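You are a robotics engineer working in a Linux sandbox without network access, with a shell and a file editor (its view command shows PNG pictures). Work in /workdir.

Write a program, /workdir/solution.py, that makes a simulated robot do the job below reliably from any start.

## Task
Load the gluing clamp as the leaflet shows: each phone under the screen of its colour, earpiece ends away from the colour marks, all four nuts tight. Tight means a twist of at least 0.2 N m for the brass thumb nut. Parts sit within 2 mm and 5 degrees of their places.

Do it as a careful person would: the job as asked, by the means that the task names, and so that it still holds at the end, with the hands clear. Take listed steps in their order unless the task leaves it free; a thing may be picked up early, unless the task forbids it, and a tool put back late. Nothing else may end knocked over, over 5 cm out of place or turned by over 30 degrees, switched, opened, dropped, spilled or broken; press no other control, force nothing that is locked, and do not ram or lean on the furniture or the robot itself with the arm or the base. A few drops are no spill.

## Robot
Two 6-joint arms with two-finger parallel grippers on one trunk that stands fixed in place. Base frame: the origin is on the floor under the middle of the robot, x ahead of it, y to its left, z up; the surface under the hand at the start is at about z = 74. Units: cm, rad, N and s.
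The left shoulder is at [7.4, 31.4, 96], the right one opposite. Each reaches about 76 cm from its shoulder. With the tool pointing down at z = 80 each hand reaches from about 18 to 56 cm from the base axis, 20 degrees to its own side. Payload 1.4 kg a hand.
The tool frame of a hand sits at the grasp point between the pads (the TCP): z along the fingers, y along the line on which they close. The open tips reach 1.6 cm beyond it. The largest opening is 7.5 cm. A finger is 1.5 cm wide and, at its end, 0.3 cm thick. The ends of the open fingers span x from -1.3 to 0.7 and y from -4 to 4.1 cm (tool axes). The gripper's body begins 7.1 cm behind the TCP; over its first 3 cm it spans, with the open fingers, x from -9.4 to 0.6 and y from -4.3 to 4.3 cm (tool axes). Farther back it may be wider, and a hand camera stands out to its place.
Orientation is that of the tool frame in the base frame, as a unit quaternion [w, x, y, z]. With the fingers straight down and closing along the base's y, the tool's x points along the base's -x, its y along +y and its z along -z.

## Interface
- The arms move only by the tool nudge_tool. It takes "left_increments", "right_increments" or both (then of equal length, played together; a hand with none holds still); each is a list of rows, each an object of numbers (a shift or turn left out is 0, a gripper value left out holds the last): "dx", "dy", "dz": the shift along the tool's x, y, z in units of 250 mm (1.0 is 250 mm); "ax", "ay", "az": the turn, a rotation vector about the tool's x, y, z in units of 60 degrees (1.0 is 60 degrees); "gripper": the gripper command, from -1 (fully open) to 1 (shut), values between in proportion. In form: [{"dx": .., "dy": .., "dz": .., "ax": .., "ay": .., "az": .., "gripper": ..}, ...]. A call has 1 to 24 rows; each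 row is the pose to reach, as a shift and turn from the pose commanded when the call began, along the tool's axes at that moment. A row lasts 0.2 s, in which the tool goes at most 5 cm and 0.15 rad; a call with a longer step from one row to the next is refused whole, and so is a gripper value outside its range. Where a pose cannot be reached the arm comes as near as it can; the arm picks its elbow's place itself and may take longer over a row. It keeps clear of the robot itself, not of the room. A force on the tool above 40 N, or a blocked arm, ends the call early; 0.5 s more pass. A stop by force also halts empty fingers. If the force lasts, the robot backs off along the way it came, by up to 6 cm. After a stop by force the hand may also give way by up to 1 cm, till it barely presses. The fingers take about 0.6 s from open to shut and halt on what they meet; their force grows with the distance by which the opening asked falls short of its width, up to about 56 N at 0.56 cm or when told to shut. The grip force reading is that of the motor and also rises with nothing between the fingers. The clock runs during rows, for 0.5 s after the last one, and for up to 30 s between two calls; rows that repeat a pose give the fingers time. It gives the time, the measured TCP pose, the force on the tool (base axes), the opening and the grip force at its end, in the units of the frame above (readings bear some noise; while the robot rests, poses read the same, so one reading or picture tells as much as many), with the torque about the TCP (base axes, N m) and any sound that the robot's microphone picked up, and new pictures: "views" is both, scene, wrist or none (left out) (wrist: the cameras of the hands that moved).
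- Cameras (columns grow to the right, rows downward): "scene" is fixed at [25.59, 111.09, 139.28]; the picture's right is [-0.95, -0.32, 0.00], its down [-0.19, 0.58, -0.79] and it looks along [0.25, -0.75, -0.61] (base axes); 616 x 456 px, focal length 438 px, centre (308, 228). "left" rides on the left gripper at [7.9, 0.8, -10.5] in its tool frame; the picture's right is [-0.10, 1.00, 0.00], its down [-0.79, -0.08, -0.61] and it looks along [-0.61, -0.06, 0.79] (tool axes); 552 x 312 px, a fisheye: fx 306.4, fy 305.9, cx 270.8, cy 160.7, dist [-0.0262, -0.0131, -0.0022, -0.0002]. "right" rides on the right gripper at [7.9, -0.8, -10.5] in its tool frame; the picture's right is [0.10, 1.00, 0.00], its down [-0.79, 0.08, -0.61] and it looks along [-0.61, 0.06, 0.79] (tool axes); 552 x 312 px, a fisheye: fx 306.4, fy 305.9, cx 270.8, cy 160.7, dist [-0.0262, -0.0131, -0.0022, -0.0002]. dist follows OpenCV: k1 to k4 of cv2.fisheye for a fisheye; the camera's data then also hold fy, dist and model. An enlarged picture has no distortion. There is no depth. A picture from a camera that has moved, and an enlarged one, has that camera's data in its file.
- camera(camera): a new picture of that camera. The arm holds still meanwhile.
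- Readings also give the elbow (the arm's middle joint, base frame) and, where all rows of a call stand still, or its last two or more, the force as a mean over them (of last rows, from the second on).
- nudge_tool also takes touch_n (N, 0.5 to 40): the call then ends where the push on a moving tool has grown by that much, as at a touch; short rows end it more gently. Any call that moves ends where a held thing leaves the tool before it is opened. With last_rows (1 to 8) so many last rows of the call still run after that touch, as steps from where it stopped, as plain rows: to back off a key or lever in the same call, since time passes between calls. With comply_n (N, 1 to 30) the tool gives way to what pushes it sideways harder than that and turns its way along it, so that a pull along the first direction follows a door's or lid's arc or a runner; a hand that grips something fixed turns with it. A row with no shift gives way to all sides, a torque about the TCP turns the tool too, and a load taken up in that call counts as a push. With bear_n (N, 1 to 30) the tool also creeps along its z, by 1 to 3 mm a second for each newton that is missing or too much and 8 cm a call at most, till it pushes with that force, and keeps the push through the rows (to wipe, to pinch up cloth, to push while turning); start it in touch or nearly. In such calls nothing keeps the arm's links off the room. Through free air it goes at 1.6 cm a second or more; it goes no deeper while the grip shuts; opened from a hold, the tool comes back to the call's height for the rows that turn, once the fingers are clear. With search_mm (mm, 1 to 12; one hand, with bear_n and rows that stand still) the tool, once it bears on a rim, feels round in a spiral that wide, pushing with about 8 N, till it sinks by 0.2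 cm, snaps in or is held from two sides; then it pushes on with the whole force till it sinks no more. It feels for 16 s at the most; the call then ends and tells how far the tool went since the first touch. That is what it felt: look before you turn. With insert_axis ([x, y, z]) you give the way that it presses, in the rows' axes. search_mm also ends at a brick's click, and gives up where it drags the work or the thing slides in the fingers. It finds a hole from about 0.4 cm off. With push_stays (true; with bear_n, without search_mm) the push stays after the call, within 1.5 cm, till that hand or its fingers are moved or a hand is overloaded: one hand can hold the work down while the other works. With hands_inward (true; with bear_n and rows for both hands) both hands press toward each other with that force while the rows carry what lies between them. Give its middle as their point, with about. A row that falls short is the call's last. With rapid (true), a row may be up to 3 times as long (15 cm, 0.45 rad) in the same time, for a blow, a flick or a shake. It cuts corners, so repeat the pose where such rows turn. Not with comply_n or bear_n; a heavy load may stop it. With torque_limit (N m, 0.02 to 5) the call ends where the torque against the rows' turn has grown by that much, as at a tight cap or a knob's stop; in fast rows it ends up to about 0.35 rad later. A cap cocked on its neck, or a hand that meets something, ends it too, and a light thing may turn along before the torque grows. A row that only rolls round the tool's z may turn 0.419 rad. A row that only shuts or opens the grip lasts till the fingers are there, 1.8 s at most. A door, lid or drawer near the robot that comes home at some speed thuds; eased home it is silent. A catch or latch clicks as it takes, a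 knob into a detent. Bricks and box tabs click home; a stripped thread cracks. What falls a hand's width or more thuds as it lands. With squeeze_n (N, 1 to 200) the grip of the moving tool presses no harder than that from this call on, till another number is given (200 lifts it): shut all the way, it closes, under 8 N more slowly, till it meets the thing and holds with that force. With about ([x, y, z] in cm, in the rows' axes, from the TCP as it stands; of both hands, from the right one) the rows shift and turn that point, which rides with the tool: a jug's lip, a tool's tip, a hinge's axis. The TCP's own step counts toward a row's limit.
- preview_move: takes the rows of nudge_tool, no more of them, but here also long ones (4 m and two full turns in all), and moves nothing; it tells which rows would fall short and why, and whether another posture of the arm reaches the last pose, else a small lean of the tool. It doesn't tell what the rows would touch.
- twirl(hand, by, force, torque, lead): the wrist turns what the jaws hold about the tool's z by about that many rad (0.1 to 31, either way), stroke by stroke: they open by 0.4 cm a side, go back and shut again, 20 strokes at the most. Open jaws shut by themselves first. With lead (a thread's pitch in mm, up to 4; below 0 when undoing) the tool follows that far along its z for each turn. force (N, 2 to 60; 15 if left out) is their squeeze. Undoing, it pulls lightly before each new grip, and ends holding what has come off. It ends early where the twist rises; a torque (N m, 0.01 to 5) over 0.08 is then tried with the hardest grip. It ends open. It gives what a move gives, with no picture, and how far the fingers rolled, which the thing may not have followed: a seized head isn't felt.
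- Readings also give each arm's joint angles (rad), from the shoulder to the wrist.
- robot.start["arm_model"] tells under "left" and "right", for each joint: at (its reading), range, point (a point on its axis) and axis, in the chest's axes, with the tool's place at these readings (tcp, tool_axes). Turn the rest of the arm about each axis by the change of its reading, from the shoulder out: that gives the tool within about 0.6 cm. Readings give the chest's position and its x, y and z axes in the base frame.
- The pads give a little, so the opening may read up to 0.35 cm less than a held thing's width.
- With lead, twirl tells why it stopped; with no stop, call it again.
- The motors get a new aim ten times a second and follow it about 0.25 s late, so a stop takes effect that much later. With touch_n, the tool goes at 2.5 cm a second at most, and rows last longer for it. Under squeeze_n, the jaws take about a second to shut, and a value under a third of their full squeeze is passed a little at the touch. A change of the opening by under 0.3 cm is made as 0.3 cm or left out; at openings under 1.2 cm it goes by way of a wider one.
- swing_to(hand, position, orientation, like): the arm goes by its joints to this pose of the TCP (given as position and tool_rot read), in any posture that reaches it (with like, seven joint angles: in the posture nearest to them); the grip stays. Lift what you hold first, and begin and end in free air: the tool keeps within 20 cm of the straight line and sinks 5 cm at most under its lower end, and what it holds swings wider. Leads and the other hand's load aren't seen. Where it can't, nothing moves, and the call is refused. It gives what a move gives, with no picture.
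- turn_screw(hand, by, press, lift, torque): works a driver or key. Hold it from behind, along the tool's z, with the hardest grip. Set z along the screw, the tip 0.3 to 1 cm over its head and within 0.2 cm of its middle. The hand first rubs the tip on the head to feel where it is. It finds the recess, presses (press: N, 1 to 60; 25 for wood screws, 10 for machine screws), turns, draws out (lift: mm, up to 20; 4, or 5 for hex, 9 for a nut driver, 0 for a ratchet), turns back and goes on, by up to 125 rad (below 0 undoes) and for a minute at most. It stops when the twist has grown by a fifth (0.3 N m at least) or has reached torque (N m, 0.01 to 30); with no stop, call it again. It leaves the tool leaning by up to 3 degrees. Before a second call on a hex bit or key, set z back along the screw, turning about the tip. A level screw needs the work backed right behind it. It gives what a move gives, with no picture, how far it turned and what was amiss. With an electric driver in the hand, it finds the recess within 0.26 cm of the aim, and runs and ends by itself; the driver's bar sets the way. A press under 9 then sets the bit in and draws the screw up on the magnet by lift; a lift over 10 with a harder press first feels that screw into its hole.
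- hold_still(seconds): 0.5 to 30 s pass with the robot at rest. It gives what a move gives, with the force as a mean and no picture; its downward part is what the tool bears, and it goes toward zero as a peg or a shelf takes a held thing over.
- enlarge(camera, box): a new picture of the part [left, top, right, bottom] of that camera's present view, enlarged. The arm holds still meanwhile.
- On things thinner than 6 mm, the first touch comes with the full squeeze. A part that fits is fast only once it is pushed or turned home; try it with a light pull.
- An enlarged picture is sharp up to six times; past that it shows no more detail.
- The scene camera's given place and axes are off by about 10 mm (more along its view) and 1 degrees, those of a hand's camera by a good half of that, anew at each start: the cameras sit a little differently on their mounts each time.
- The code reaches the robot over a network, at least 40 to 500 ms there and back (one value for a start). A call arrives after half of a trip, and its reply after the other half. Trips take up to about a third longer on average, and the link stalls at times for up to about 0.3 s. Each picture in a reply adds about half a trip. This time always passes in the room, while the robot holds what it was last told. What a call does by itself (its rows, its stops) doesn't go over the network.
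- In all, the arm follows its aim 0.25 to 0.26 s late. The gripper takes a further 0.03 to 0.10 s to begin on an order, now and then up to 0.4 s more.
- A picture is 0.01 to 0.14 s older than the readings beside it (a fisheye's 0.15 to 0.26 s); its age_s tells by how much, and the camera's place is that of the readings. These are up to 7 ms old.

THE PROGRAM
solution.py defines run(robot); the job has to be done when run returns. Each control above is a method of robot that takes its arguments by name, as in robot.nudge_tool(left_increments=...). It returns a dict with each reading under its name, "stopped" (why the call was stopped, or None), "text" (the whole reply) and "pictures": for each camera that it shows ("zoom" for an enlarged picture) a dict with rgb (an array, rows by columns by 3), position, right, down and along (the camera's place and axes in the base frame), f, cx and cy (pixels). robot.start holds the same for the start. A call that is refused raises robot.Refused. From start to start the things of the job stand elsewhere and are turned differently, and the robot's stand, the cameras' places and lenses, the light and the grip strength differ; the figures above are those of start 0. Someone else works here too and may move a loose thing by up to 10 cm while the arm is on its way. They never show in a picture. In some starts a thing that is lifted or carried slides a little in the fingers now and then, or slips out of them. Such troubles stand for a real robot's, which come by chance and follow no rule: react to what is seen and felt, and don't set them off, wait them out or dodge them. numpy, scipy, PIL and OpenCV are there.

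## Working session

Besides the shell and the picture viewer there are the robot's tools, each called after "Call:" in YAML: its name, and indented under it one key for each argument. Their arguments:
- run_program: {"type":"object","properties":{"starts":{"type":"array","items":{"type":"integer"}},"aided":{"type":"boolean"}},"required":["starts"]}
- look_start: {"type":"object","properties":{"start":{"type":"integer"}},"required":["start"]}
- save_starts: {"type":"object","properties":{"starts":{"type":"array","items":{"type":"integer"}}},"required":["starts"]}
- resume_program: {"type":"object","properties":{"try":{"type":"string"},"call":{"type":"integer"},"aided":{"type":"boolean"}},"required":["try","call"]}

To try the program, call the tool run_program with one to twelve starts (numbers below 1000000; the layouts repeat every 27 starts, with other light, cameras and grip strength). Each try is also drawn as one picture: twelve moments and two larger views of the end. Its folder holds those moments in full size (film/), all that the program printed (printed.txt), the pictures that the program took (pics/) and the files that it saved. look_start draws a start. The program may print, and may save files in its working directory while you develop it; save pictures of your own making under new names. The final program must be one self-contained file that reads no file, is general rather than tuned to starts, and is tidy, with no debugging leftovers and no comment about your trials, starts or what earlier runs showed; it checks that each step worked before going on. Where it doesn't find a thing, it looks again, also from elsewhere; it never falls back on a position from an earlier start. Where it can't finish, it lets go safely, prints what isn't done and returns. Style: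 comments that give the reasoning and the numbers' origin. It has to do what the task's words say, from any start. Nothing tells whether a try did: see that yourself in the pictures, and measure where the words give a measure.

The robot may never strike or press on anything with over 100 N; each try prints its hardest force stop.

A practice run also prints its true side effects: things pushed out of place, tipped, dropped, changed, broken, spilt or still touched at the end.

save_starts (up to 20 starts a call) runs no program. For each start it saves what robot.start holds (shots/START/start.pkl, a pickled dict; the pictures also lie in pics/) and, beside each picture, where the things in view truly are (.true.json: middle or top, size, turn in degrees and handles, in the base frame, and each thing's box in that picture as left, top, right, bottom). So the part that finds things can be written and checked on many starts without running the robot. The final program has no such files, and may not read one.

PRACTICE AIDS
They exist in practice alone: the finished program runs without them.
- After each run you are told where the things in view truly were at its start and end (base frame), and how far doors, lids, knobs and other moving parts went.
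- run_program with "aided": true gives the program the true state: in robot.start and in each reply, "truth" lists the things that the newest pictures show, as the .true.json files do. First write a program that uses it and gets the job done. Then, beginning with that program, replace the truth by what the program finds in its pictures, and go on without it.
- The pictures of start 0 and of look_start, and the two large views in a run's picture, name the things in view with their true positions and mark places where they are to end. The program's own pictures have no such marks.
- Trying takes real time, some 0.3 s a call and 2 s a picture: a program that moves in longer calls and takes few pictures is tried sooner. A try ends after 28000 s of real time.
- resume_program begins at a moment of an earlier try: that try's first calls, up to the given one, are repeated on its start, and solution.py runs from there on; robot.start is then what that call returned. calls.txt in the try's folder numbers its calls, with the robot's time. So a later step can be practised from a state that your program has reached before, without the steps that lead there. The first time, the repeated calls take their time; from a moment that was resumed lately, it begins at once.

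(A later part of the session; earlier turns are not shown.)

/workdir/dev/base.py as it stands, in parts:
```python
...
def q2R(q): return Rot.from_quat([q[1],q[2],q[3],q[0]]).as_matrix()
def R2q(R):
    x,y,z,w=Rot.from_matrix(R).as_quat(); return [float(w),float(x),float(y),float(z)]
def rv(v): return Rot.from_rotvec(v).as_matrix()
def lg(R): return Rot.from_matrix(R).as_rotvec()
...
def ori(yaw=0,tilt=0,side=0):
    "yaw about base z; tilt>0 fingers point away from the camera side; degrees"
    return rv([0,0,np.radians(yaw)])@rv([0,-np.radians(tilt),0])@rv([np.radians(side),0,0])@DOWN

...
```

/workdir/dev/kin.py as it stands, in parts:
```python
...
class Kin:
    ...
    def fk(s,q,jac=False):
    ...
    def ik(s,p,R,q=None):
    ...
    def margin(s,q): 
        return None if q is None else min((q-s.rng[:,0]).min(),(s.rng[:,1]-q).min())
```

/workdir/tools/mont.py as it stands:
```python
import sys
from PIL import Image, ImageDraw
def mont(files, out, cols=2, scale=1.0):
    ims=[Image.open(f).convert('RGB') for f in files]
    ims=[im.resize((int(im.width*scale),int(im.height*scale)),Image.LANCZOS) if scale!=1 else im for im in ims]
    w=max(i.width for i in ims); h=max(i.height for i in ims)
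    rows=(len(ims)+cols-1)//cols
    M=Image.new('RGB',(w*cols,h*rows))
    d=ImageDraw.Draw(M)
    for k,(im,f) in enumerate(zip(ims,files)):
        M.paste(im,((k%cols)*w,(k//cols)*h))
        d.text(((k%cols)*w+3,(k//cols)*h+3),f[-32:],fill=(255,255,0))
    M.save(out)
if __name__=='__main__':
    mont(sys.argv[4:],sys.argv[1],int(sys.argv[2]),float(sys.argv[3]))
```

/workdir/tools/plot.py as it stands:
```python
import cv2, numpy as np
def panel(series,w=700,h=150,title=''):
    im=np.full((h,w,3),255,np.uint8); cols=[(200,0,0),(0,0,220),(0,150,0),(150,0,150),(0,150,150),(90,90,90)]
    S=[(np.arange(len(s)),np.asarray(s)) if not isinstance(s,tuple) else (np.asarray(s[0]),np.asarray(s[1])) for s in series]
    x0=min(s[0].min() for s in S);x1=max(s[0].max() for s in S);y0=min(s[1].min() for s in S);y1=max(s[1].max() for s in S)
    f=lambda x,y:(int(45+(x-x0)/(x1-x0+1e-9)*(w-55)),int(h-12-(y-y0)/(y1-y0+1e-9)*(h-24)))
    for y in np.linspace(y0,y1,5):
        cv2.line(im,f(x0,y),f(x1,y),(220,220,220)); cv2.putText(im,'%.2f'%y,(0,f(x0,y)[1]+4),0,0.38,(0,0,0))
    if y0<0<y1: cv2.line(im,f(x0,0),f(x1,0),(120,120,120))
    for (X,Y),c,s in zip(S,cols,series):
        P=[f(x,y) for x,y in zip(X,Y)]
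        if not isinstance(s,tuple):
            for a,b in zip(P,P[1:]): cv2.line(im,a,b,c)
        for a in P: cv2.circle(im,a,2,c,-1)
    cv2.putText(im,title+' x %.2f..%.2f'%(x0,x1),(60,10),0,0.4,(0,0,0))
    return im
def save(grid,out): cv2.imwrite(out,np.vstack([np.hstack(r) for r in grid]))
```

```bash
cd /workdir
cat > dev/cam.py <<'EOF'
import cv2
class Pic:
    def __init__(s,d):
        s.rgb=np.asarray(d['rgb']); s.h,s.w=s.rgb.shape[:2]
        s.f=np.array([d['f'],d.get('fy') or d['f']],float); s.c=np.array([d['cx'],d['cy']],float)
        s.k=np.array(d['dist'],float) if d.get('model')=='fisheye' else None
        s.R=Rot.from_matrix(np.array([d['right'],d['down'],d['along']],float).T).as_matrix(); s.p=np.array(d['position'],float)
    def proj(s,X):
        z=X[...,2]
        if s.k is None: return X[...,:2]/np.maximum(z,1e-3)[...,None]*s.f+s.c
        r=np.maximum(np.hypot(X[...,0],X[...,1]),1e-9); t=np.arctan2(r,z); t2=t*t; k=s.k
        return X[...,:2]*(t*(1+t2*(k[0]+t2*(k[1]+t2*(k[2]+t2*k[3]))))/r)[...,None]*s.f+s.c
    def ray(s,uv):
        d=(np.asarray(uv,float)-s.c)/s.f
        if s.k is None:
            X=np.concatenate([d,np.ones(d.shape[:-1]+(1,))],-1); return X/np.linalg.norm(X,axis=-1,keepdims=True)
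        r=np.maximum(np.linalg.norm(d,axis=-1),1e-9); t=r.copy(); k=s.k
        for _ in range(12):
            t2=t*t; t=r/(1+t2*(k[0]+t2*(k[1]+t2*(k[2]+t2*k[3]))))
        return np.concatenate([d*(np.sin(t)/r)[...,None],np.cos(t)[...,None]],-1)
EOF
cat > tmp/t.py <<'EOF'
exec(open('dev/base.py').read()); exec(open('dev/kin.py').read()); exec(open('dev/cam.py').read())
np.set_printoptions(suppress=True,precision=3,linewidth=200)
L=pickle.load(open('runs/004_start0/log.pkl','rb'))
print([(i,list(x[3])) for i,x in enumerate(L) if x[3]][:12])
print({k:v for k,v in L[2][3]['left'].items() if k!='rgb'})
out=[]
for i in (2,14):
    P=Pic(L[i][3]['left'])
    v,u=np.meshgrid(np.arange(18,-18,-0.03),np.arange(12,-12,-0.03))
    X=np.stack([u+51.7,v+30,0*u+75.6],-1); uv=P.proj((X-P.p)@P.R).astype(np.float32)
    im=cv2.remap(P.rgb,uv[...,0],uv[...,1],cv2.INTER_CUBIC)
    for a in range(-16,17,2): cv2.line(im,(int((18-a)/.03),0),(int((18-a)/.03),800),(255,255,0) if a==0 else (0,255,255),1)
    for a in range(-10,11,2): cv2.line(im,(0,int((12-a)/.03)),(1200,int((12-a)/.03)),(255,255,0) if a==0 else (0,255,255),1)
    out.append(im)
cv2.imwrite('tmp/a.png',np.vstack(out)[...,::-1])
# stiffness regression
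K=Kin(L[0][2],'left'); D=[];T=[]
for run in ('004','006'):
  L=pickle.load(open(f'runs/{run}_start0/log.pkl','rb')); bad=False
  for n,k,r,pics in L[1:]:
    if n=='swing_to' and k['hand']=='left': p=np.array(k['position']); R=q2R(k['orientation']); bad=False; continue
    elif n=='nudge_tool':
        w=k['left_increments'][-1]; p=p+R@np.array([w['dx'],w['dy'],w['dz']])*25; R=R@rv(np.array([w['ax'],w['ay'],w['az']])*np.pi/3)
    else: continue
    if any('reach' in a for a in r): bad=True
    if bad: continue
    qc=K.ik(p,R); q=np.array(r['left_joint angles'])[K.use]; J=K.fk(q,True)[2]
    D.append(q-qc); T.append(J.T@np.r_[np.array(r['left_ft_force'])/100,r['left_moment']])
D=np.array(D);T=np.array(T)
for j in range(6):
    a=np.polyfit(D[:,j],T[:,j],1); print(j,a,np.std(T[:,j]-np.polyval(a,D[:,j])))
print(np.c_[D,T][-14:])
EOF
python3 tmp/t.py
```

```text
[(2, ['left']), (3, ['zoom']), (4, ['zoom']), (5, ['zoom']), (6, ['zoom']), (7, ['zoom']), (8, ['left']), (9, ['zoom']), (10, ['zoom']), (11, ['left']), (12, ['zoom']), (13, ['zoom'])]
{'position': array([37.83, 30.82, 98.87]), 'right': array([ 0.109,  0.994, -0.007]), 'down': array([ 0.773, -0.08 ,  0.629]), 'along': array([ 0.625, -0.074, -0.778]), 'f': 306.4, 'cx': 270.8, 'cy': 160.7, 'fy': 305.9, 'dist': array([-0.026, -0.013, -0.002, -0.   ]), 'model': 'fisheye', 'age_s': 0.243}
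0 [32.087  0.001] 0.2451682290528936
1 [-10.347  -0.163] 0.9711546283847716
2 [72.272 -0.105] 0.5236371499768211
3 [12.596  0.368] 0.8599976871203419
4 [ 6.849 -0.007] 0.12758372531776174
5 [ 3.059 -0.007] 0.049482007447794
[[-0.001 -0.006 -0.034 -0.002  0.005 -0.01  -0.089 -3.656 -3.351 -1.346  0.035 -0.138]
 [ 0.002 -0.01  -0.034 -0.03   0.005 -0.005  0.202 -2.617 -2.727 -1.211 -0.125 -0.107]
 [ 0.006 -0.01  -0.041 -0.059  0.003 -0.005  0.15  -3.353 -3.658 -1.701 -0.068 -0.13 ]
 [ 0.011 -0.008 -0.046 -0.088  0.    -0.005 -0.135 -3.769 -4.168 -1.94   0.002 -0.183]
 [ 0.015 -0.008 -0.051 -0.116 -0.007 -0.003  0.755 -3.468 -4.147 -2.055 -0.333 -0.129]
 [ 0.016 -0.007 -0.056 -0.144 -0.018 -0.001  0.645 -2.763 -4.051 -2.282 -0.395 -0.106]
 [ 0.02  -0.007 -0.056 -0.178 -0.026  0.001  0.965 -3.143 -4.669 -2.643 -0.511 -0.058]
 [ 0.023 -0.004 -0.06  -0.207 -0.035  0.002  1.302 -2.369 -4.415 -2.743 -0.62  -0.057]
 [ 0.015 -0.012 -0.049 -0.188 -0.042  0.006  0.924 -2.739 -4.146 -2.358 -0.599  0.013]
 [ 0.021 -0.006 -0.061 -0.21  -0.044  0.004  1.143 -3.011 -5.248 -3.081 -0.604 -0.084]
 [ 0.021 -0.006 -0.061 -0.21  -0.044  0.004  1.278 -2.419 -4.531 -2.737 -0.617 -0.032]
 [-0.008 -0.034  0.006 -0.039 -0.021 -0.02   0.112 -0.651  0.101  0.431 -0.147 -0.04 ]
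 [-0.006 -0.025  0.005 -0.008 -0.014 -0.013 -0.517 -0.06   0.652  0.669  0.194 -0.056]
 [-0.006  0.024  0.012 -0.012 -0.014 -0.013 -0.02   0.911  0.599 -0.025 -0.071 -0.02 ]]
```

View /workdir/tmp/a.png

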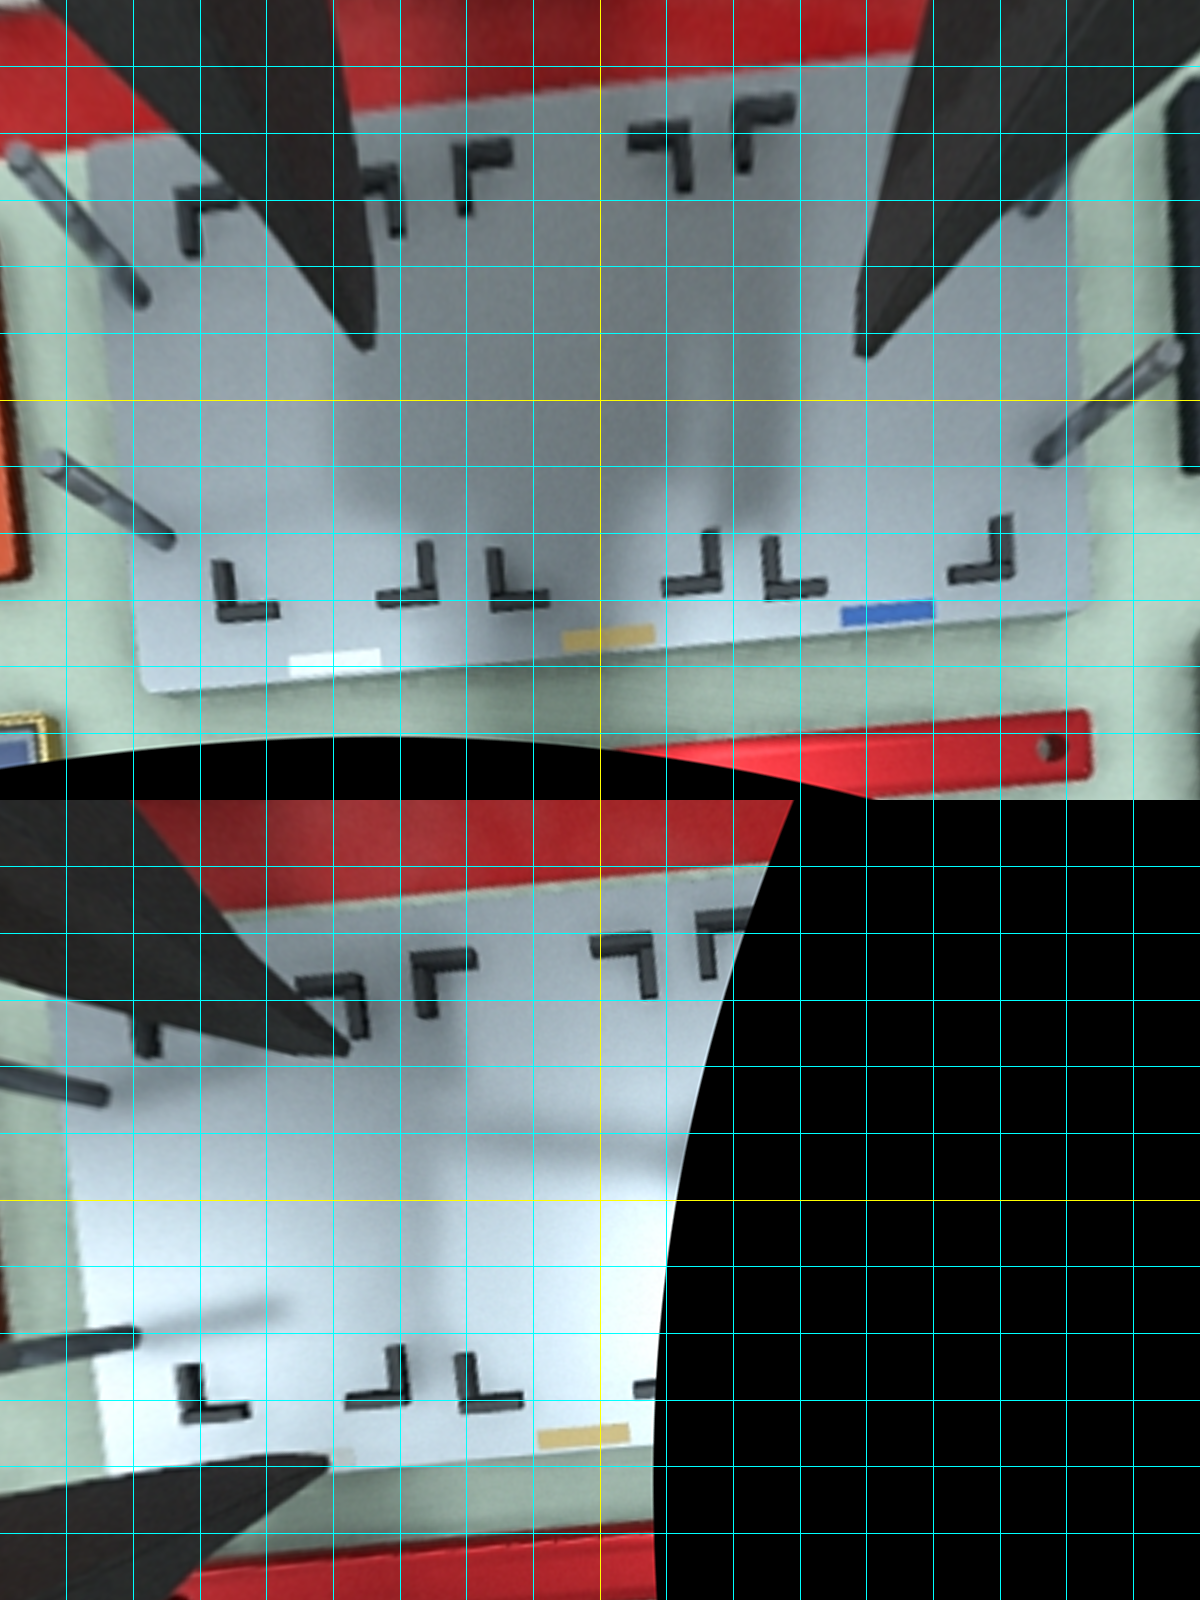

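```bash
cd /workdir; cat > dev/fit.py <<'EOF'
from scipy.spatial import ConvexHull
def pose(p=(0,0,0),R=np.eye(3)):
    T=np.eye(4); T[:3,:3]=R; T[:3,3]=p; return T
def inv(T): return pose(-T[:3,:3].T@T[:3,3],T[:3,:3].T)
def app(T,P): return np.asarray(P,float)@T[:3,:3].T+T[:3,3]
def unit(v): return v/np.maximum(np.linalg.norm(v,axis=-1,keepdims=True),1e-12)
class Solid:
    def __init__(s,V,kind=None):
        s.V=np.array(V,float); s.kind=kind; H=ConvexHull(s.V); E=[]
        for f,(tri,nb) in enumerate(zip(H.simplices,H.neighbors)):
            for k in range(3):
                if nb[k]>f and H.equations[f,:3]@H.equations[nb[k],:3]<1-1e-6: E.append((tri[(k+1)%3],tri[(k+2)%3],f,nb[k]))
        s.E=np.array(E); s.eq=H.equations; s.planes=np.unique(np.round(H.equations,6),axis=0)
    def outline(s,eye):
        front=s.eq[:,:3]@eye+s.eq[:,3]>0; E=s.E[front[s.E[:,2]]!=front[s.E[:,3]]]
        return E[:,0],E[:,1],s.eq[E[:,2],:3]+s.eq[E[:,3],:3]
    def hides(s,eye,P,margin,far=1.0):
        a=s.planes[:,:3]@eye+s.planes[:,3]-margin; b=(P-eye)@s.planes[:,:3].T
        t=-a/np.where(np.abs(b)<1e-9,1e-9,b)
        return np.maximum(np.where(b<0,t,0).max(1),0)<np.minimum(np.where(b>=0,t,far).min(1),far)
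class Shape:
    def __init__(s): s.solids=[]; s.V=[]; s.lines=[]; s.base=[]
    def solid(s,V,kind):
        s.base.append(len(s.V)); s.V+=[np.array(v,float) for v in V]; s.solids.append(Solid(V,kind))
    def line(s,a,b,out,kind):
        s.lines.append((len(s.V),len(s.V)+1,np.array(out,float),kind)); s.V+=[np.array(a,float),np.array(b,float)]
    def rect(s,u0,u1,v0,v1,w,kind,trim=0.05):
        K=kind if isinstance(kind,(list,tuple)) else [kind]*4
        for k,(a,b,o) in zip(K,[((u0,v0+trim),(u0,v1-trim),(-1,0)),((u1,v0+trim),(u1,v1-trim),(1,0)),((u0+trim,v0),(u1-trim,v0),(0,-1)),((u0+trim,v1),(u1-trim,v1),(0,1))]):
            if k: s.line((*a,w),(*b,w),(*o,0),k)
    def samples(s,eye,step):
        V=np.array(s.V); A=[];B=[];O=[];K=[];own=[]
        for i,(so,b) in enumerate(zip(s.solids,s.base)):
            if so.kind:
                a,c,o=so.outline(eye); A+=list(a+b);B+=list(c+b);O+=list(o);K+=[so.kind]*len(a);own+=[i]*len(a)
        for a,b,o,k in s.lines: A.append(a);B.append(b);O.append(o);K.append(k);own.append(-1)
        A,B,O,K,own=map(np.array,(A,B,O,K,own))
        ln=np.linalg.norm(V[B]-V[A],axis=1); n=np.floor(ln/step+0.6).astype(int)
        e=np.repeat(np.arange(len(A)),n); t=(np.arange(len(e))-np.repeat(np.cumsum(n)-n,n)+.5)/n[e]
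        P=V[A[e]]+t[:,None]*(V[B[e]]-V[A[e]]); keep=np.ones(len(P),bool)
        for i,so in enumerate(s.solids):
            keep&=~so.hides(eye,P,0.04,9. if so.kind else 0.97)|(own[e]==i)
        e=e[keep]
        return P[keep],unit(V[B[e]]-V[A[e]]),O[e],K[e],np.c_[A[e],B[e]]
def lum(c): return c@np.array([.3,.5,.2])
FEAT={'dark':lambda c:-lum(c),'light':lum,
 'blue':lambda c:c[...,2]-c[...,0],'gold':lambda c:c[...,0]-c[...,2],
 'steel':lambda c:2*(c[...,2]-c[...,1])+0.5*np.minimum(c[...,1]-c[...,0],0),
 'orange':lambda c:np.minimum(c[...,0]-c[...,1],3*(c[...,1]-c[...,2])),
 'red':lambda c:c[...,0]-c[...,1],'green':lambda c:c[...,1]-c[...,0],
 'brass':lambda c:1.5*(np.minimum(c[...,0],c[...,1])-c[...,2])}
def search(pic,T,shape,reach,step,hide=(),floor=4.0):
    "T: shape in camera frame; reach in rad"
    eye=inv(T)[:3,3]; P,D,O,K,ids=shape.samples(eye,step)
    X=app(T,P); keep=X[:,2]>1
    for so,Ts,m in hide:
        Ti=inv(Ts); keep&=~so.hides(Ti[:3,3],app(Ti,X),m)
    d=D@T[:3,:3].T; m=unit(np.cross(X,d)); m*=np.sign((m*(O@T[:3,:3].T)).sum(1))[:,None]
    r=np.linalg.norm(X,axis=1)[:,None]; uv=pic.proj(X); tg=unit(pic.proj(X+1e-3*d)-uv); n=np.c_[-tg[:,1],tg[:,0]]
    g=((pic.proj(X+1e-4*r*m)-uv)*n).sum(1)/1e-4; n*=np.sign(g)[:,None]; g=np.abs(g)
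    keep&=(uv[:,0]>3)&(uv[:,0]<pic.w-4)&(uv[:,1]>3)&(uv[:,1]<pic.h-4)
    P,D,K,ids,uv,tg,n,g=[a[keep] for a in (P,D,K,ids,uv,tg,n,g)]
    if len(P)<3: return None
    px=float(np.clip(reach*np.median(g),2,45)); h=int(px)+3; s=np.arange(-h,h+1.)
    if not hasattr(pic,'img'): pic.img=cv2.GaussianBlur(pic.rgb.astype(np.float32),(0,0),0.7)
    prof=0
    for o in (-1.2,0,1.2):
        Q=(uv[:,None]+o*tg[:,None]+s[None,:,None]*n[:,None]-PIX).astype(np.float32)
        prof=prof+cv2.remap(pic.img,Q[...,0],Q[...,1],cv2.INTER_CUBIC,borderMode=cv2.BORDER_REPLICATE)/3
    mag=np.linalg.norm(prof[:,2:]-prof[:,:-2],axis=2); sc=mag.copy()
    for k in set(K):
        if k!='any':
            F=FEAT[k](prof[K==k]); sc[K==k]=F[:,:-2]-F[:,2:]
    peak=(mag[:,1:-1]>=mag[:,:-2])&(mag[:,1:-1]>mag[:,2:]); s2=s[2:-2]
    val=np.where(peak&(sc[:,1:-1]>floor)&(sc[:,1:-1]>0.2*mag[:,1:-1]),np.sqrt(np.maximum(sc[:,1:-1],0))*np.exp(-0.5*(s2/px)**2),0)
    j=val.argmax(1); i=np.arange(len(j)); ok=val[i,j]>0
    a,b,c=mag[i,j],mag[i,j+1],mag[i,j+2]; off=s2[j]+np.clip(0.5*(a-c)/np.minimum(a-2*b+c,-1e-6),-.5,.5)
    q=uv+off[:,None]*n
    return dict(P=P,D=D,K=K,ids=ids,ok=ok,uv=uv,q=q,ray=pic.ray(q),g=g,off=off,w=np.minimum(sc[i,j+1]/15,1).clip(0))
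PIX=0.5
def fit(pics,T,shape,reaches=(.03,.015,.007,.004),sig=(2,2,2,.1,.1,.1),step=0.25,hide=()):
    T0=T.copy(); W0=np.diag(1/np.array(sig)**2.)
    for reach in reaches:
        M=[m for m in (search(p,T,shape,reach,step,hide) for p in pics) if m]
        if not M: return None
        c={k:np.concatenate([m[k] for m in M]) for k in M[0]}; ok=c['ok']
        P,D,ray,g,w0=[c[k][ok] for k in ('P','D','ray','g','w')]
        for it in range(6):
            X=app(T,P); m=unit(np.cross(ray,D@T[:3,:3].T)); s=g/np.linalg.norm(X,axis=1)
            e=(m*X).sum(1)*s; J=np.c_[m,np.cross(X-T[:3,3],m)]*s[:,None]
            cut=np.maximum(g*reach*0.6*0.7**it,0.6); w=w0/(1+(e/cut)**2)**2/(cut**2*4)
            e0=np.r_[T[:3,3]-T0[:3,3],lg(T[:3,:3]@T0[:3,:3].T)]
            H=J.T@(J*w[:,None]); d=-np.linalg.solve(H+W0,J.T@(w*e)+W0@e0)
            T=pose(T[:3,3]+d[:3],rv(d[3:])@T[:3,:3])
    good=np.abs(e)<1.2
    return dict(T=T,H=H,n=len(ok),good=good.sum(),rms=np.sqrt(np.mean(e[good]**2)) if good.any() else 9,M=M)
def draw(pic,m,scale=2):
    im=cv2.resize(pic.rgb,None,fx=scale,fy=scale,interpolation=cv2.INTER_CUBIC)
    if m:
      for uv,ok,off in zip(m['uv'],m['ok'],m['off']):
        cv2.circle(im,tuple(int(v) for v in ((uv-PIX+.5)*scale-.5)*16),14,(0,255,0) if ok and abs(off)<1.2 else (255,0,255),-1,cv2.LINE_AA,4)
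    return im
EOF
cat > dev/geo_bed.py <<'EOF'
for f in ('base','kin','cam','fit'): exec(open(f'dev/{f}.py').read())
from scipy.optimize import least_squares
import scipy.sparse as sp
np.set_printoptions(suppress=True,precision=3,linewidth=200)
PH={'white':(11.6,5.6),'gold':(12.4,5.9),'blue':(13.2,6.2)}
par=dict(vw=8.2,vg=0.,vb=-8.2,uw=0.,ug=0.,ub=0.,gu=.08,gv=.08,w=.45,h=.35,cw=.15,ch=.15,l1=1.3,l2=1.3,l20=0.,mu0=-8.1,mu1=-7.5,ml=1.4,su=3.5,sv=13.2,sr=.33,sh=5.2,pu=8.25,pv=14.5,st=.2,sc=.15)
def bed(p,hull=True):
    S=Shape()
    if not hull:
        S.solid=lambda V,k:S.V.extend([np.array(v,float) for v in V])
    for c in PH:
        a=PH[c][0]/2+p['gu']; b=PH[c][1]/2+p['gv']; v0=p['v'+c[0]]; u0=p['u'+c[0]]
        sec=[(0,0),(p['w'],0),(p['w'],p['h']),(p['cw'],p['h']),(0,p['h']-p['ch'])]
        for su in (-1,1):
            for sv in (-1,1):
                S.solid([(u0+su*(a+d),v0+sv*(b+l),z) for d,z in sec for l in (-p['l1'],p['w'])],'dark')
                S.solid([(u0+su*(a+l),v0+sv*(b+d),z) for d,z in sec for l in (-p['l2'],p['l20'])],'dark')
        S.rect(p['mu0'],p['mu1'],v0-p['ml'],v0+p['ml'],0.005,{'white':'light','gold':'gold','blue':'blue'}[c])
    an=np.arange(24)*np.pi/12
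    for su in (-1,1):
        for sv in (-1,1):
            S.solid([(su*p['su']+r*np.cos(t),sv*p['sv']+r*np.sin(t),z) for r,z in ((p['sr'],0),(p['sr'],p['sh']-p['sc']),(p['st'],p['sh'])) for t in an],'any')
    S.rect(-p['pu'],p['pu'],-p['pv'],p['pv'],0,'steel',0.8)
    return S
def views(run,side='left',maxi=999):
    L=pickle.load(open(f'runs/{run}/log.pkl','rb')); out=[]
    for i,(n,k,r,pics) in enumerate(L[:maxi]):
        if side in pics: out.append([(run,i,r),[Pic(pics[side])]])
        elif 'zoom' in pics and k['camera']==side and out: out[-1][1].append(Pic(pics['zoom']))
    return out
FING=[Solid([(x,s*y,z) for x,y,z in [(.7,3.7,1.7),(-1,3.7,1.7),(.7,4.2,1.7),(-1,4.2,1.7),(.9,3.6,-7),(.9,4.6,-7),(-8,3.6,-7),(-8,5.5,-7)]]) for s in (-1,1)]
def hides(r,pic,side='left'):
    Tt=inv(pose(pic.p,pic.R))@pose(r[side+'_position'],q2R(r[side+'_tool_rot']))
    return [(f,Tt,.5) for f in FING]
def coarse(pic,T0,S,H):
    best=None; eye=inv(T0)[:3,3]
    C=np.array([so.V.mean(0) for so in S.solids[:24]])
    L=np.log(cv2.GaussianBlur(lum(pic.rgb.astype(np.float32)).astype(np.float32),(0,0),1.5)+5); Dk=np.minimum(cv2.medianBlur(np.uint8(L*40),31)/40-L,0.7).astype(np.float32)
    g=np.stack(np.meshgrid(np.arange(-2.5,2.5,.12),np.arange(-2.5,2.5,.12)),-1).reshape(-1,2); g=np.c_[g,0*g[:,0]]
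    for yaw in np.arange(-9,9,1.):
        Q=(C@rv([0,0,np.radians(yaw)]).T)[None]+g[:,None]; uv=pic.proj(app(T0,Q)).astype(np.float32)
        sc=cv2.remap(Dk,uv[...,0],uv[...,1],cv2.INTER_LINEAR).sum(1); i=sc.argmax()
        if best is None or sc[i]>best[0]: best=(sc[i],T0@pose(g[i],rv([0,0,np.radians(yaw)])))
    return best[1]
if __name__=='__main__':
    Tb=pose((51.7,30,75.6)); S=bed(par)
    VV=[v for v in views('004_start0') if v[0][1] in (2,8,11,14,20,25)]+[v for v in views('005_start0') if v[0][1] in (3,4,9,23)]+views('006_start0')[:1]
    Ts=[]
    for (run,i,r),pics in VV:
        H=hides(r,pics[0]); T=coarse(pics[0],inv(pose(pics[0].p,pics[0].R))@Tb,S,H)
        f=fit(pics[:1],T,S,hide=H); print(run,i,f['n'],f['good'],f['rms']); Ts.append(f['T'])
    for rnd in range(4):
        S=bed(par); obs=[]
        for k,((run,i,r),pics) in enumerate(VV):
            z=[p for p in pics[1:] if p.f[0]>300] or pics
            f=fit(z,Ts[k],S,hide=hides(r,pics[0]),reaches=(.01,.005) if rnd<2 else (.003,),step=.15); Ts[k]=f['T']
            c={a:np.concatenate([m[a][m['ok']] for m in f['M']]) for a in f['M'][0]}; obs.append(c)
            if rnd==3 and k==0: cv2.imwrite('tmp/a.png',np.hstack([draw(p,m,2) for p,m in list(zip(z,f['M']))[:2]])[...,::-1])
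        names=[n for n in par if n not in('pv',)]
        def res(x):
            p=dict(par); p.update(zip(names,x)); V=np.array(bed(p,False).V); out=[]
            for k,c in enumerate(obs):
                d=x[len(names)+6*k:][:6]; T=pose(Ts[k][:3,3]+d[:3],rv(d[3:])@Ts[k][:3,:3]); X=app(T,V)
                out.append((unit(np.cross(X[c['ids'][:,0]],X[c['ids'][:,1]]))*c['ray']).sum(1)*c['g']*np.sqrt(c['w']))
            return np.concatenate(out+[(x[:len(names)]-[par[n] for n in names])*2])
        o=least_squares(res,np.r_[[par[n] for n in names],np.zeros(6*len(obs))],loss='cauchy',f_scale=0.7,max_nfev=15)
        par.update(zip(names,o.x)); print({k:round(float(v),3) for k,v in par.items()},np.median(np.abs(o.fun)),len(o.fun))
        for k in range(len(obs)):
            d=o.x[len(names)+6*k:][:6]; Ts[k]=pose(Ts[k][:3,3]+d[:3],rv(d[3:])@Ts[k][:3,:3])
    pickle.dump(par,open('tmp/bedpar.pkl','wb'))
    for k,((run,i,r),pics) in enumerate(VV):
        Tc=Tb@inv(Ts[k]); print(run,i,np.array(r['left_joint angles']),'dp',Tc[:3,3]-pics[0].p,'rot',np.degrees(lg(Tc[:3,:3]@pics[0].R.T)))
EOF
time python3 dev/geo_bed.py
```

```text
004_start0 2 754 556 0.5194880412318935
004_start0 8 703 514 0.4776924998934535
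004_start0 11 623 430 0.4948998202812396
004_start0 14 403 285 0.5003732984003764
004_start0 20 374 299 0.4657013494774334
004_start0 25 501 389 0.46068050222470935
005_start0 3 754 545 0.5163124765502565
005_start0 4 648 509 0.45361683136276987
005_start0 9 749 552 0.46432232196255424
005_start0 23 781 585 0.49751276002687334
006_start0 3 812 599 0.40762583651832407
{'vw': 8.396, 'vg': -0.002, 'vb': -8.404, 'uw': -0.005, 'ug': -0.006, 'ub': -0.006, 'gu': 0.047, 'gv': 0.043, 'w': 0.494, 'h': 0.409, 'cw': 0.186, 'ch': 0.15, 'l1': 1.301, 'l2': 1.3, 'l20': 0.0, 'mu0': -8.116, 'mu1': -7.509, 'ml': 1.405, 'su': 3.6, 'sv': 13.304, 'sr': 0.386, 'sh': 5.091, 'pu': 8.241, 'pv': 14.5, 'st': 0.2, 'sc': 0.26} 0.16743618685013317 8956
{'vw': 8.406, 'vg': -0.005, 'vb': -8.414, 'uw': -0.004, 'ug': -0.007, 'ub': -0.005, 'gu': 0.046, 'gv': 0.043, 'w': 0.495, 'h': 0.411, 'cw': 0.163, 'ch': 0.149, 'l1': 1.302, 'l2': 1.302, 'l20': 0.004, 'mu0': -8.116, 'mu1': -7.508, 'ml': 1.406, 'su': 3.607, 'sv': 13.311, 'sr': 0.393, 'sh': 5.096, 'pu': 8.24, 'pv': 14.5, 'st': 0.21, 'sc': 0.262} 0.12927938421643564 9654
{'vw': 8.408, 'vg': -0.004, 'vb': -8.414, 'uw': -0.004, 'ug': -0.007, 'ub': -0.004, 'gu': 0.046, 'gv': 0.043, 'w': 0.495, 'h': 0.41, 'cw': 0.157, 'ch': 0.149, 'l1': 1.302, 'l2': 1.302, 'l20': 0.004, 'mu0': -8.117, 'mu1': -7.508, 'ml': 1.407, 'su': 3.607, 'sv': 13.312, 'sr': 0.393, 'sh': 5.097, 'pu': 8.241, 'pv': 14.5, 'st': 0.213, 'sc': 0.263} 0.1169327767879696 9785
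{'vw': 8.408, 'vg': -0.004, 'vb': -8.413, 'uw': -0.003, 'ug': -0.007, 'ub': -0.004, 'gu': 0.046, 'gv': 0.043, 'w': 0.495, 'h': 0.409, 'cw': 0.156, 'ch': 0.149, 'l1': 1.302, 'l2': 1.302, 'l20': 0.004, 'mu0': -8.117, 'mu1': -7.508, 'ml': 1.407, 'su': 3.606, 'sv': 13.311, 'sr': 0.393, 'sh': 5.097, 'pu': 8.24, 'pv': 14.5, 'st': 0.213, 'sc': 0.263} 0.11494688590364596 9796
004_start0 2 [-0.002  0.698  0.     1.253  1.169  1.56  -0.012] dp [0.278 0.056 0.632] rot [ 1.482  2.751 -4.44 ]
004_start0 8 [-0.164  0.951  0.     0.96   1.21   1.564 -0.148] dp [ 0.39  -0.099  0.68 ] rot [ 0.834  3.022 -4.315]
004_start0 11 [0.164 0.955 0.    0.951 1.215 1.557 0.15 ] dp [0.255 0.096 0.587] rot [ 1.969  2.46  -4.607]
004_start0 14 [-0.18   0.827  0.     1.187  1.162  1.564  1.372] dp [-0.173 -1.194 -0.169] rot [ 0.348  2.454 -4.719]
004_start0 20 [ 0.178  0.82   0.     1.194  1.159  1.56  -1.368] dp [ 1.123 -0.208  0.531] rot [ 2.702  1.972 -4.389]
004_start0 25 [ 0.01   0.539  0.     1.656  0.979  1.564 -0.016] dp [ 0.422 -0.009  0.697] rot [ 1.343  3.391 -4.655]
005_start0 3 [-0.002  0.7    0.     1.253  1.169  1.56  -0.012] dp [0.354 0.166 0.632] rot [ 1.382  2.566 -4.746]
005_start0 4 [-0.002  0.686  0.     1.662  0.651  1.559 -0.012] dp [ 24.608 -30.062  -1.911] rot [   2.702   68.841 -159.044]
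005_start0 9 [-0.002  0.578  0.     1.58   0.824  1.559 -0.012] dp [0.179 0.11  0.396] rot [ 1.95   2.715 -4.238]
005_start0 23 [-0.194  1.059  0.     0.654  1.466  1.592 -0.182] dp [ 0.441 -0.16   0.618] rot [ 0.418  2.934 -4.478]
006_start0 3 [-0.279  0.878  0.     1.026  1.222  1.571 -0.288] dp [ 0.404 -0.019  0.612] rot [ 0.307  3.148 -4.406]
real	0m15.041s
user	0m22.088s
sys	0m0.400s
```

View /workdir/tmp/a.png

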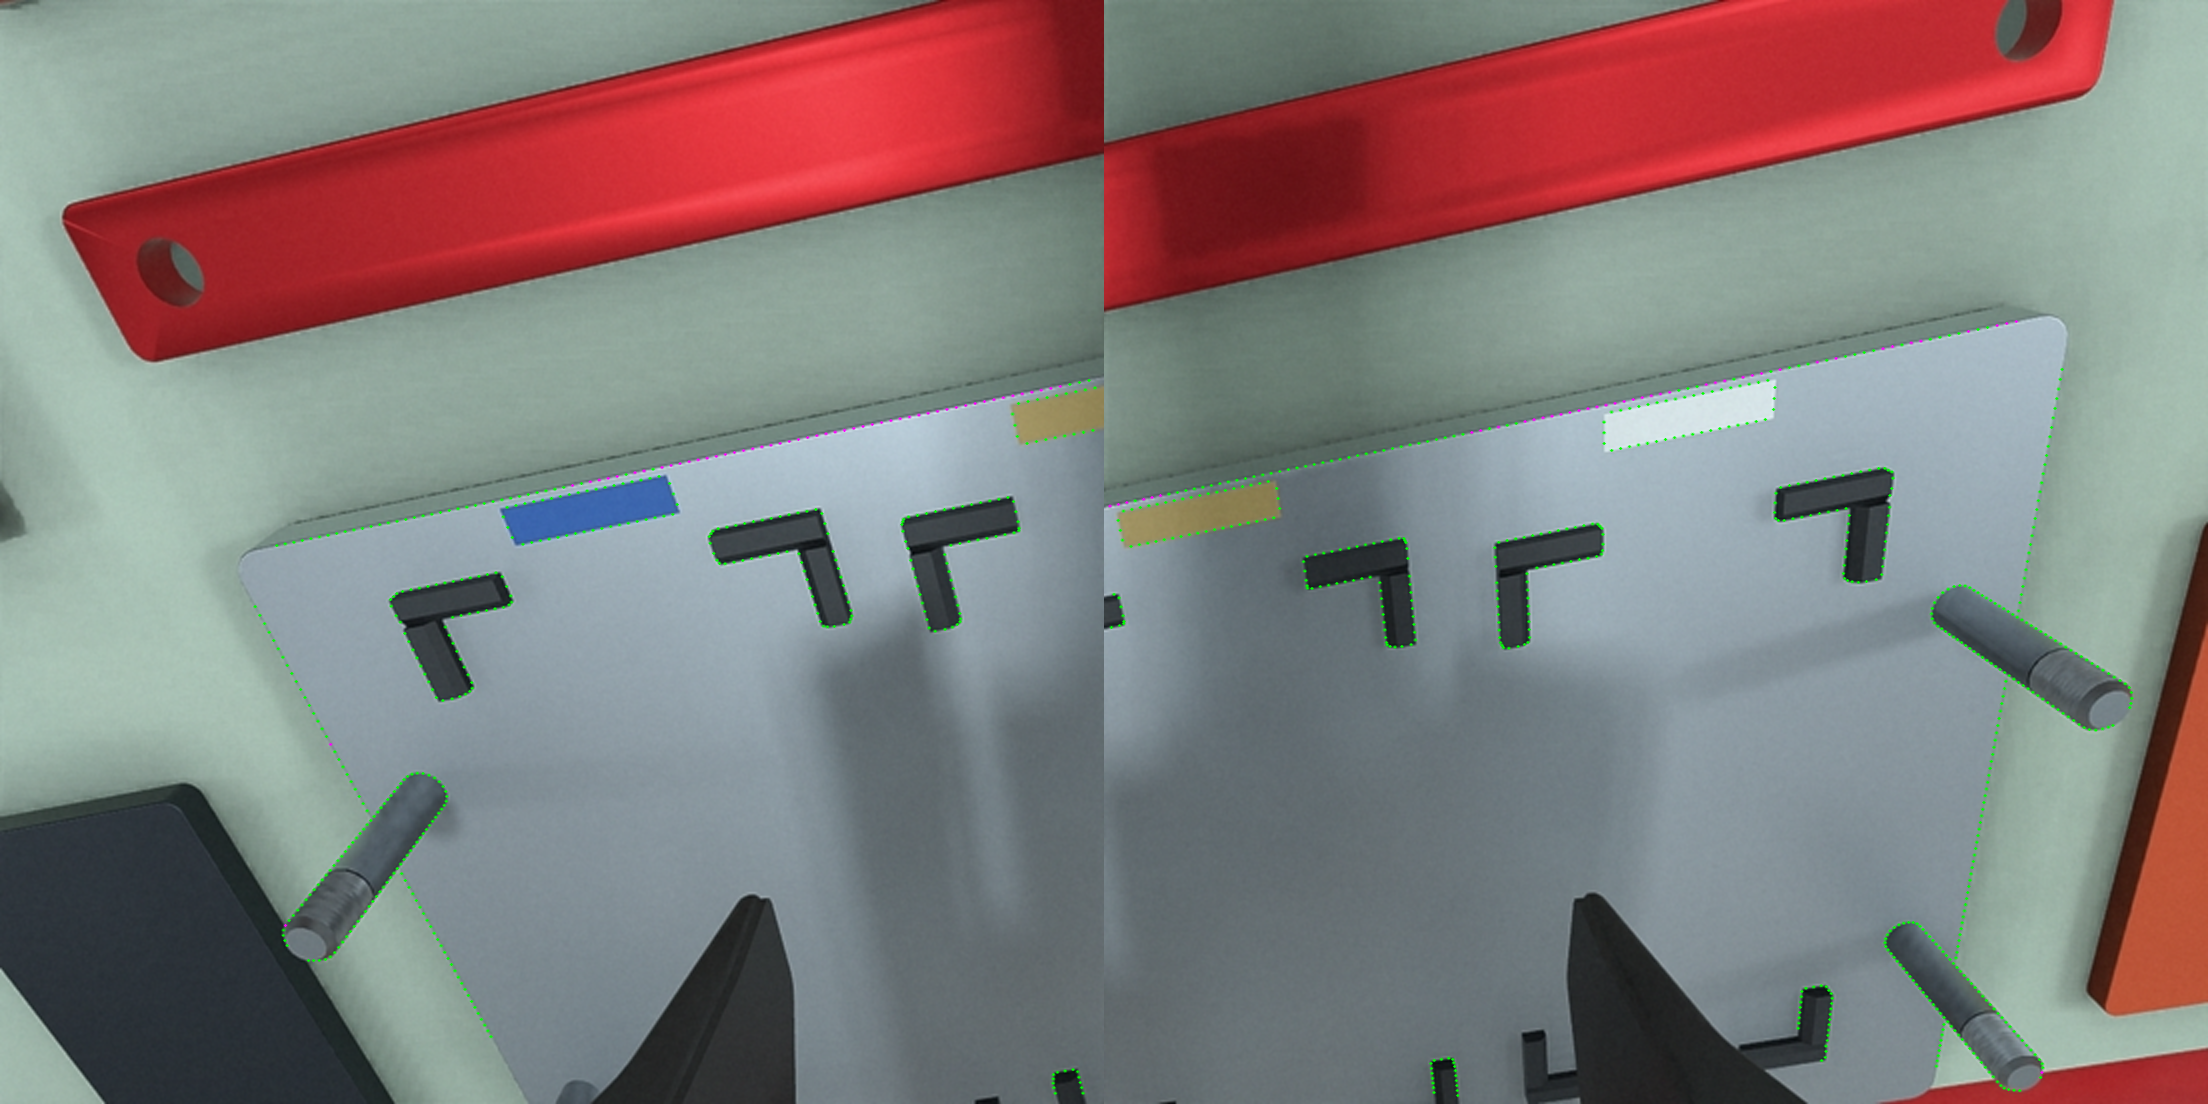

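```bash
cd /workdir
cat > dev/arm3.py <<'EOF'
class Arm3:
    def __init__(s,robot,side):
        s.r=robot; s.side=side; s.K=Kin(robot.start,side); s.take(robot.start); s.cmd=None
        s.w=np.radians([.33,1.4,1.1,.8,.6,.7]); s.b=np.zeros(6); s.trace=[]
    def take(s,r):
        s.last=r; q=np.array(r[s.side+'_joint angles'])[s.K.use]
        s.p=np.array(r[s.side+'_position']); s.R=q2R(r[s.side+'_tool_rot'])
        q2=s.K.ik(s.p,s.R,q); s.q=q if q2 is None else q2
    def swing(s,q):
        p,R=s.K.fk(q); s.take(s.r.swing_to(hand=s.side,position=[float(v) for v in p],orientation=R2q(R))); s.cmd=q.copy()
    def play(s,qs,grip=None,**kw):
        if s.cmd is None: s.swing(s.q)
        rows=[]; a=s.cmd
        for b in qs:
            b=np.clip(b,s.K.rng[:,0]+.01,s.K.rng[:,1]-.01)
            (p0,R0),(p1,R1)=s.K.fk(a),s.K.fk(b); n=int(max(np.linalg.norm(p1-p0)/4.3,np.linalg.norm(lg(R0.T@R1))/.135))+1
            rows+=[a+(b-a)*(i+1)/n for i in range(n)]; a=b
        while rows:
            part,rows=rows[:24],rows[24:]; p0,R0=s.K.fk(s.cmd); out=[]
            for q in part:
                p,R=s.K.fk(q); d=np.r_[R0.T@(p-p0)/25,lg(R0.T@R)/(np.pi/3)]
                row=dict(zip(('dx','dy','dz','ax','ay','az'),map(float,d)))
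                if grip is not None: row['gripper']=float(grip)
                out.append(row)
            k=dict(kw)
            if rows: k.pop('views',None)
            r=s.r.nudge_tool(**{s.side+'_increments':out},**k); s.take(r); s.cmd=part[-1]
            short=[r[key] for key in r if 'reach' in key]
            if short or r['stopped']:
                print('!!',short,r['stopped']); s.cmd=None; return False
        return True
    def go(s,p,R,step=3.5,hold=2,**kw):
        q1=s.K.ik(np.array(p,float),R)
        if q1 is None or s.K.margin(q1)<.02: print('unreachable',p); return False
        q0=s.q; P=[s.K.fk(q0+(q1-q0)*t) for t in np.linspace(0,1,9)]
        n=int(8*max(max(np.linalg.norm(a[0]-b[0])/step,np.linalg.norm(lg(a[1].T@b[1]))/0.12) for a,b in zip(P,P[1:])))+1
        lead=np.clip((q1-q0)/.002,-1,1)*s.w+s.b
        return s.play([q0+(q1-q0)*t+lead for t in np.arange(1,n+1)/n]+[q1+lead]*hold,**kw)
    def zoom(s,box): return s.r.enlarge(camera=s.side,box=[int(v) for v in box])
EOF
cat > dev/e5.py <<'EOF'
def experiment(robot):
    L=Arm3(robot,'left'); Rr=Arm3(robot,'right')
    Rr.swing(Rr.K.ik(np.array([25,-40,95.]),ori()))
    def look(A,p,R,boxes=()):
        if A.go(p,R,views='wrist'):
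            for b in boxes: A.zoom(b)
    bx=[(170,0,380,190)]
    for y in (41,50,59):
        look(L,(43.5,y,86.5),ori(0,5),bx)
        look(L,(42,y+1,84),ori(80,0),[(130,0,420,190)])
    look(L,(42,45,90),ori(0,0))
    look(L,(57,41,86),ori(0,20),bx)
    look(L,(35.2,33,84),ori(0,0),[(220,0,330,110)])
    look(L,(33,33,78.5),ori(0,25),[(230,100,320,190)])
    look(L,(42,33,86),ori(0,0),[(200,0,330,130)])
    look(L,(46,8,86),ori(0,0),[(200,0,330,130)])
    look(L,(53,20,88),ori(0,15))
    for g in (-1,-.5,0,.5,1):
        L.play([L.cmd]*4,grip=g,views='wrist'); L.zoom((150,90,400,312)); L.zoom((185,90,365,200))
    L.play([L.cmd]*2,grip=-1)
    look(L,(35,40,92),ori(0,0))
    for y in (-19,-10,-1):
        look(Rr,(43.5,y,87),ori(0,5),bx)
    look(Rr,(52,-24,87),ori(0,10),bx)
    look(Rr,(55,-10,87),ori(0,25),bx)
    look(Rr,(36,-14,92),ori(90,10))
    look(L,(38,18,86),ori(0,0))
    look(Rr,(36,-4,88),ori(90,35),[(170,60,380,270)])
    Rr.go((30,-25,92),ori(0,0))
    # dead band trials
    rng=np.random.default_rng(0); rec=[]
    for p,R in [((48,20,83),ori(0,5)),((38,40,83),ori(0,20))]:
        L.go(p,R); q=L.K.ik(np.array(p,float),R)
        for i in range(22):
            q0=L.q; t=q+np.radians(rng.uniform(-1,1,6))*(0.6 if i%2 else 1.5)
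            lead=np.sign(t-q0)*L.w
            L.play([t+lead]*(1+i%3)); a=L.q
            L.play([L.cmd if i%2 else t]*1)
            rec.append((q0,t,t+lead,a,L.q,i))
    pickle.dump(rec,open('rec.pkl','wb'))
EOF
cat dev/base.py dev/kin.py dev/arm3.py dev/e5.py > solution.py
```

```text
(no output)
```

Call:
run_program:
  starts: [2]

```text
start 2: the program ran to its end; ended at 165 s after 148 calls; force stops 0; side effects: none; picture: runs/007_start2/film.png
truly, at the start (base frame, cm): gluing clamp bed middle [56.7, 20.0, 77.6], turned -90.0 degrees; open white phone middle [42.1, 50.0, 74.8], turned -90.0 degrees; white replacement screen middle [42.1, -1.0, 75.4], turned -90.0 degrees; orange foam pad middle [55.1, 64.1, 74.8], turned 28.0 degrees; black platen middle [58.3, -1.0, 74.8], turned -90.0 degrees; open gold phone middle [42.1, 41.0, 74.8], turned -90.0 degrees; gold replacement screen middle [42.1, -19.0, 75.4], turned -90.0 degrees; orange foam pad middle [58.3, 50.0, 74.8], turned -90.0 degrees; black platen middle [58.3, -10.0, 74.8], turned -90.0 degrees; open blue phone middle [42.1, 59.0, 74.8], turned -90.0 degrees; blue replacement screen middle [42.1, -10.0, 75.4], turned -90.0 degrees; orange foam pad middle [58.3, 41.0, 74.8], turned -90.0 degrees; black platen middle [54.9, -27.2, 74.7], turned 11.0 degrees; red clamp bar middle [44.5, 20.0, 74.9], turned -90.0 degrees; red clamp bar middle [39.9, 20.0, 74.9], turned -90.0 degrees; brass thumb nut middle [35.2, 33.0, 75.1], turned -120.0 degrees
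truly, at the end (base frame, cm): gluing clamp bed middle [56.7, 20.0, 77.6], turned -90.0 degrees; open white phone middle [42.1, 50.0, 74.8], turned -90.0 degrees; white replacement screen middle [42.1, -1.0, 75.4], turned -90.0 degrees; orange foam pad middle [55.1, 64.1, 74.8], turned 28.0 degrees; black platen middle [58.3, -1.0, 74.8], turned -90.0 degrees; open gold phone middle [42.1, 41.0, 74.8], turned -90.0 degrees; gold replacement screen middle [42.1, -19.0, 75.4], turned -90.0 degrees; orange foam pad middle [58.3, 50.0, 74.8], turned -90.0 degrees; black platen middle [58.3, -10.0, 74.8], turned -90.0 degrees; open blue phone middle [42.1, 59.0, 74.8], turned -90.0 degrees; blue replacement screen middle [42.1, -10.0, 75.4], turned -90.0 degrees; orange foam pad middle [58.3, 41.0, 74.8], turned -90.0 degrees; black platen middle [54.9, -27.2, 74.7], turned 11.0 degrees; red clamp bar middle [44.5, 20.0, 74.9], turned -90.0 degrees; red clamp bar middle [39.9, 20.0, 74.9], turned -90.0 degrees; brass thumb nut middle [35.2, 33.0, 75.1], turned -120.0 degrees
```

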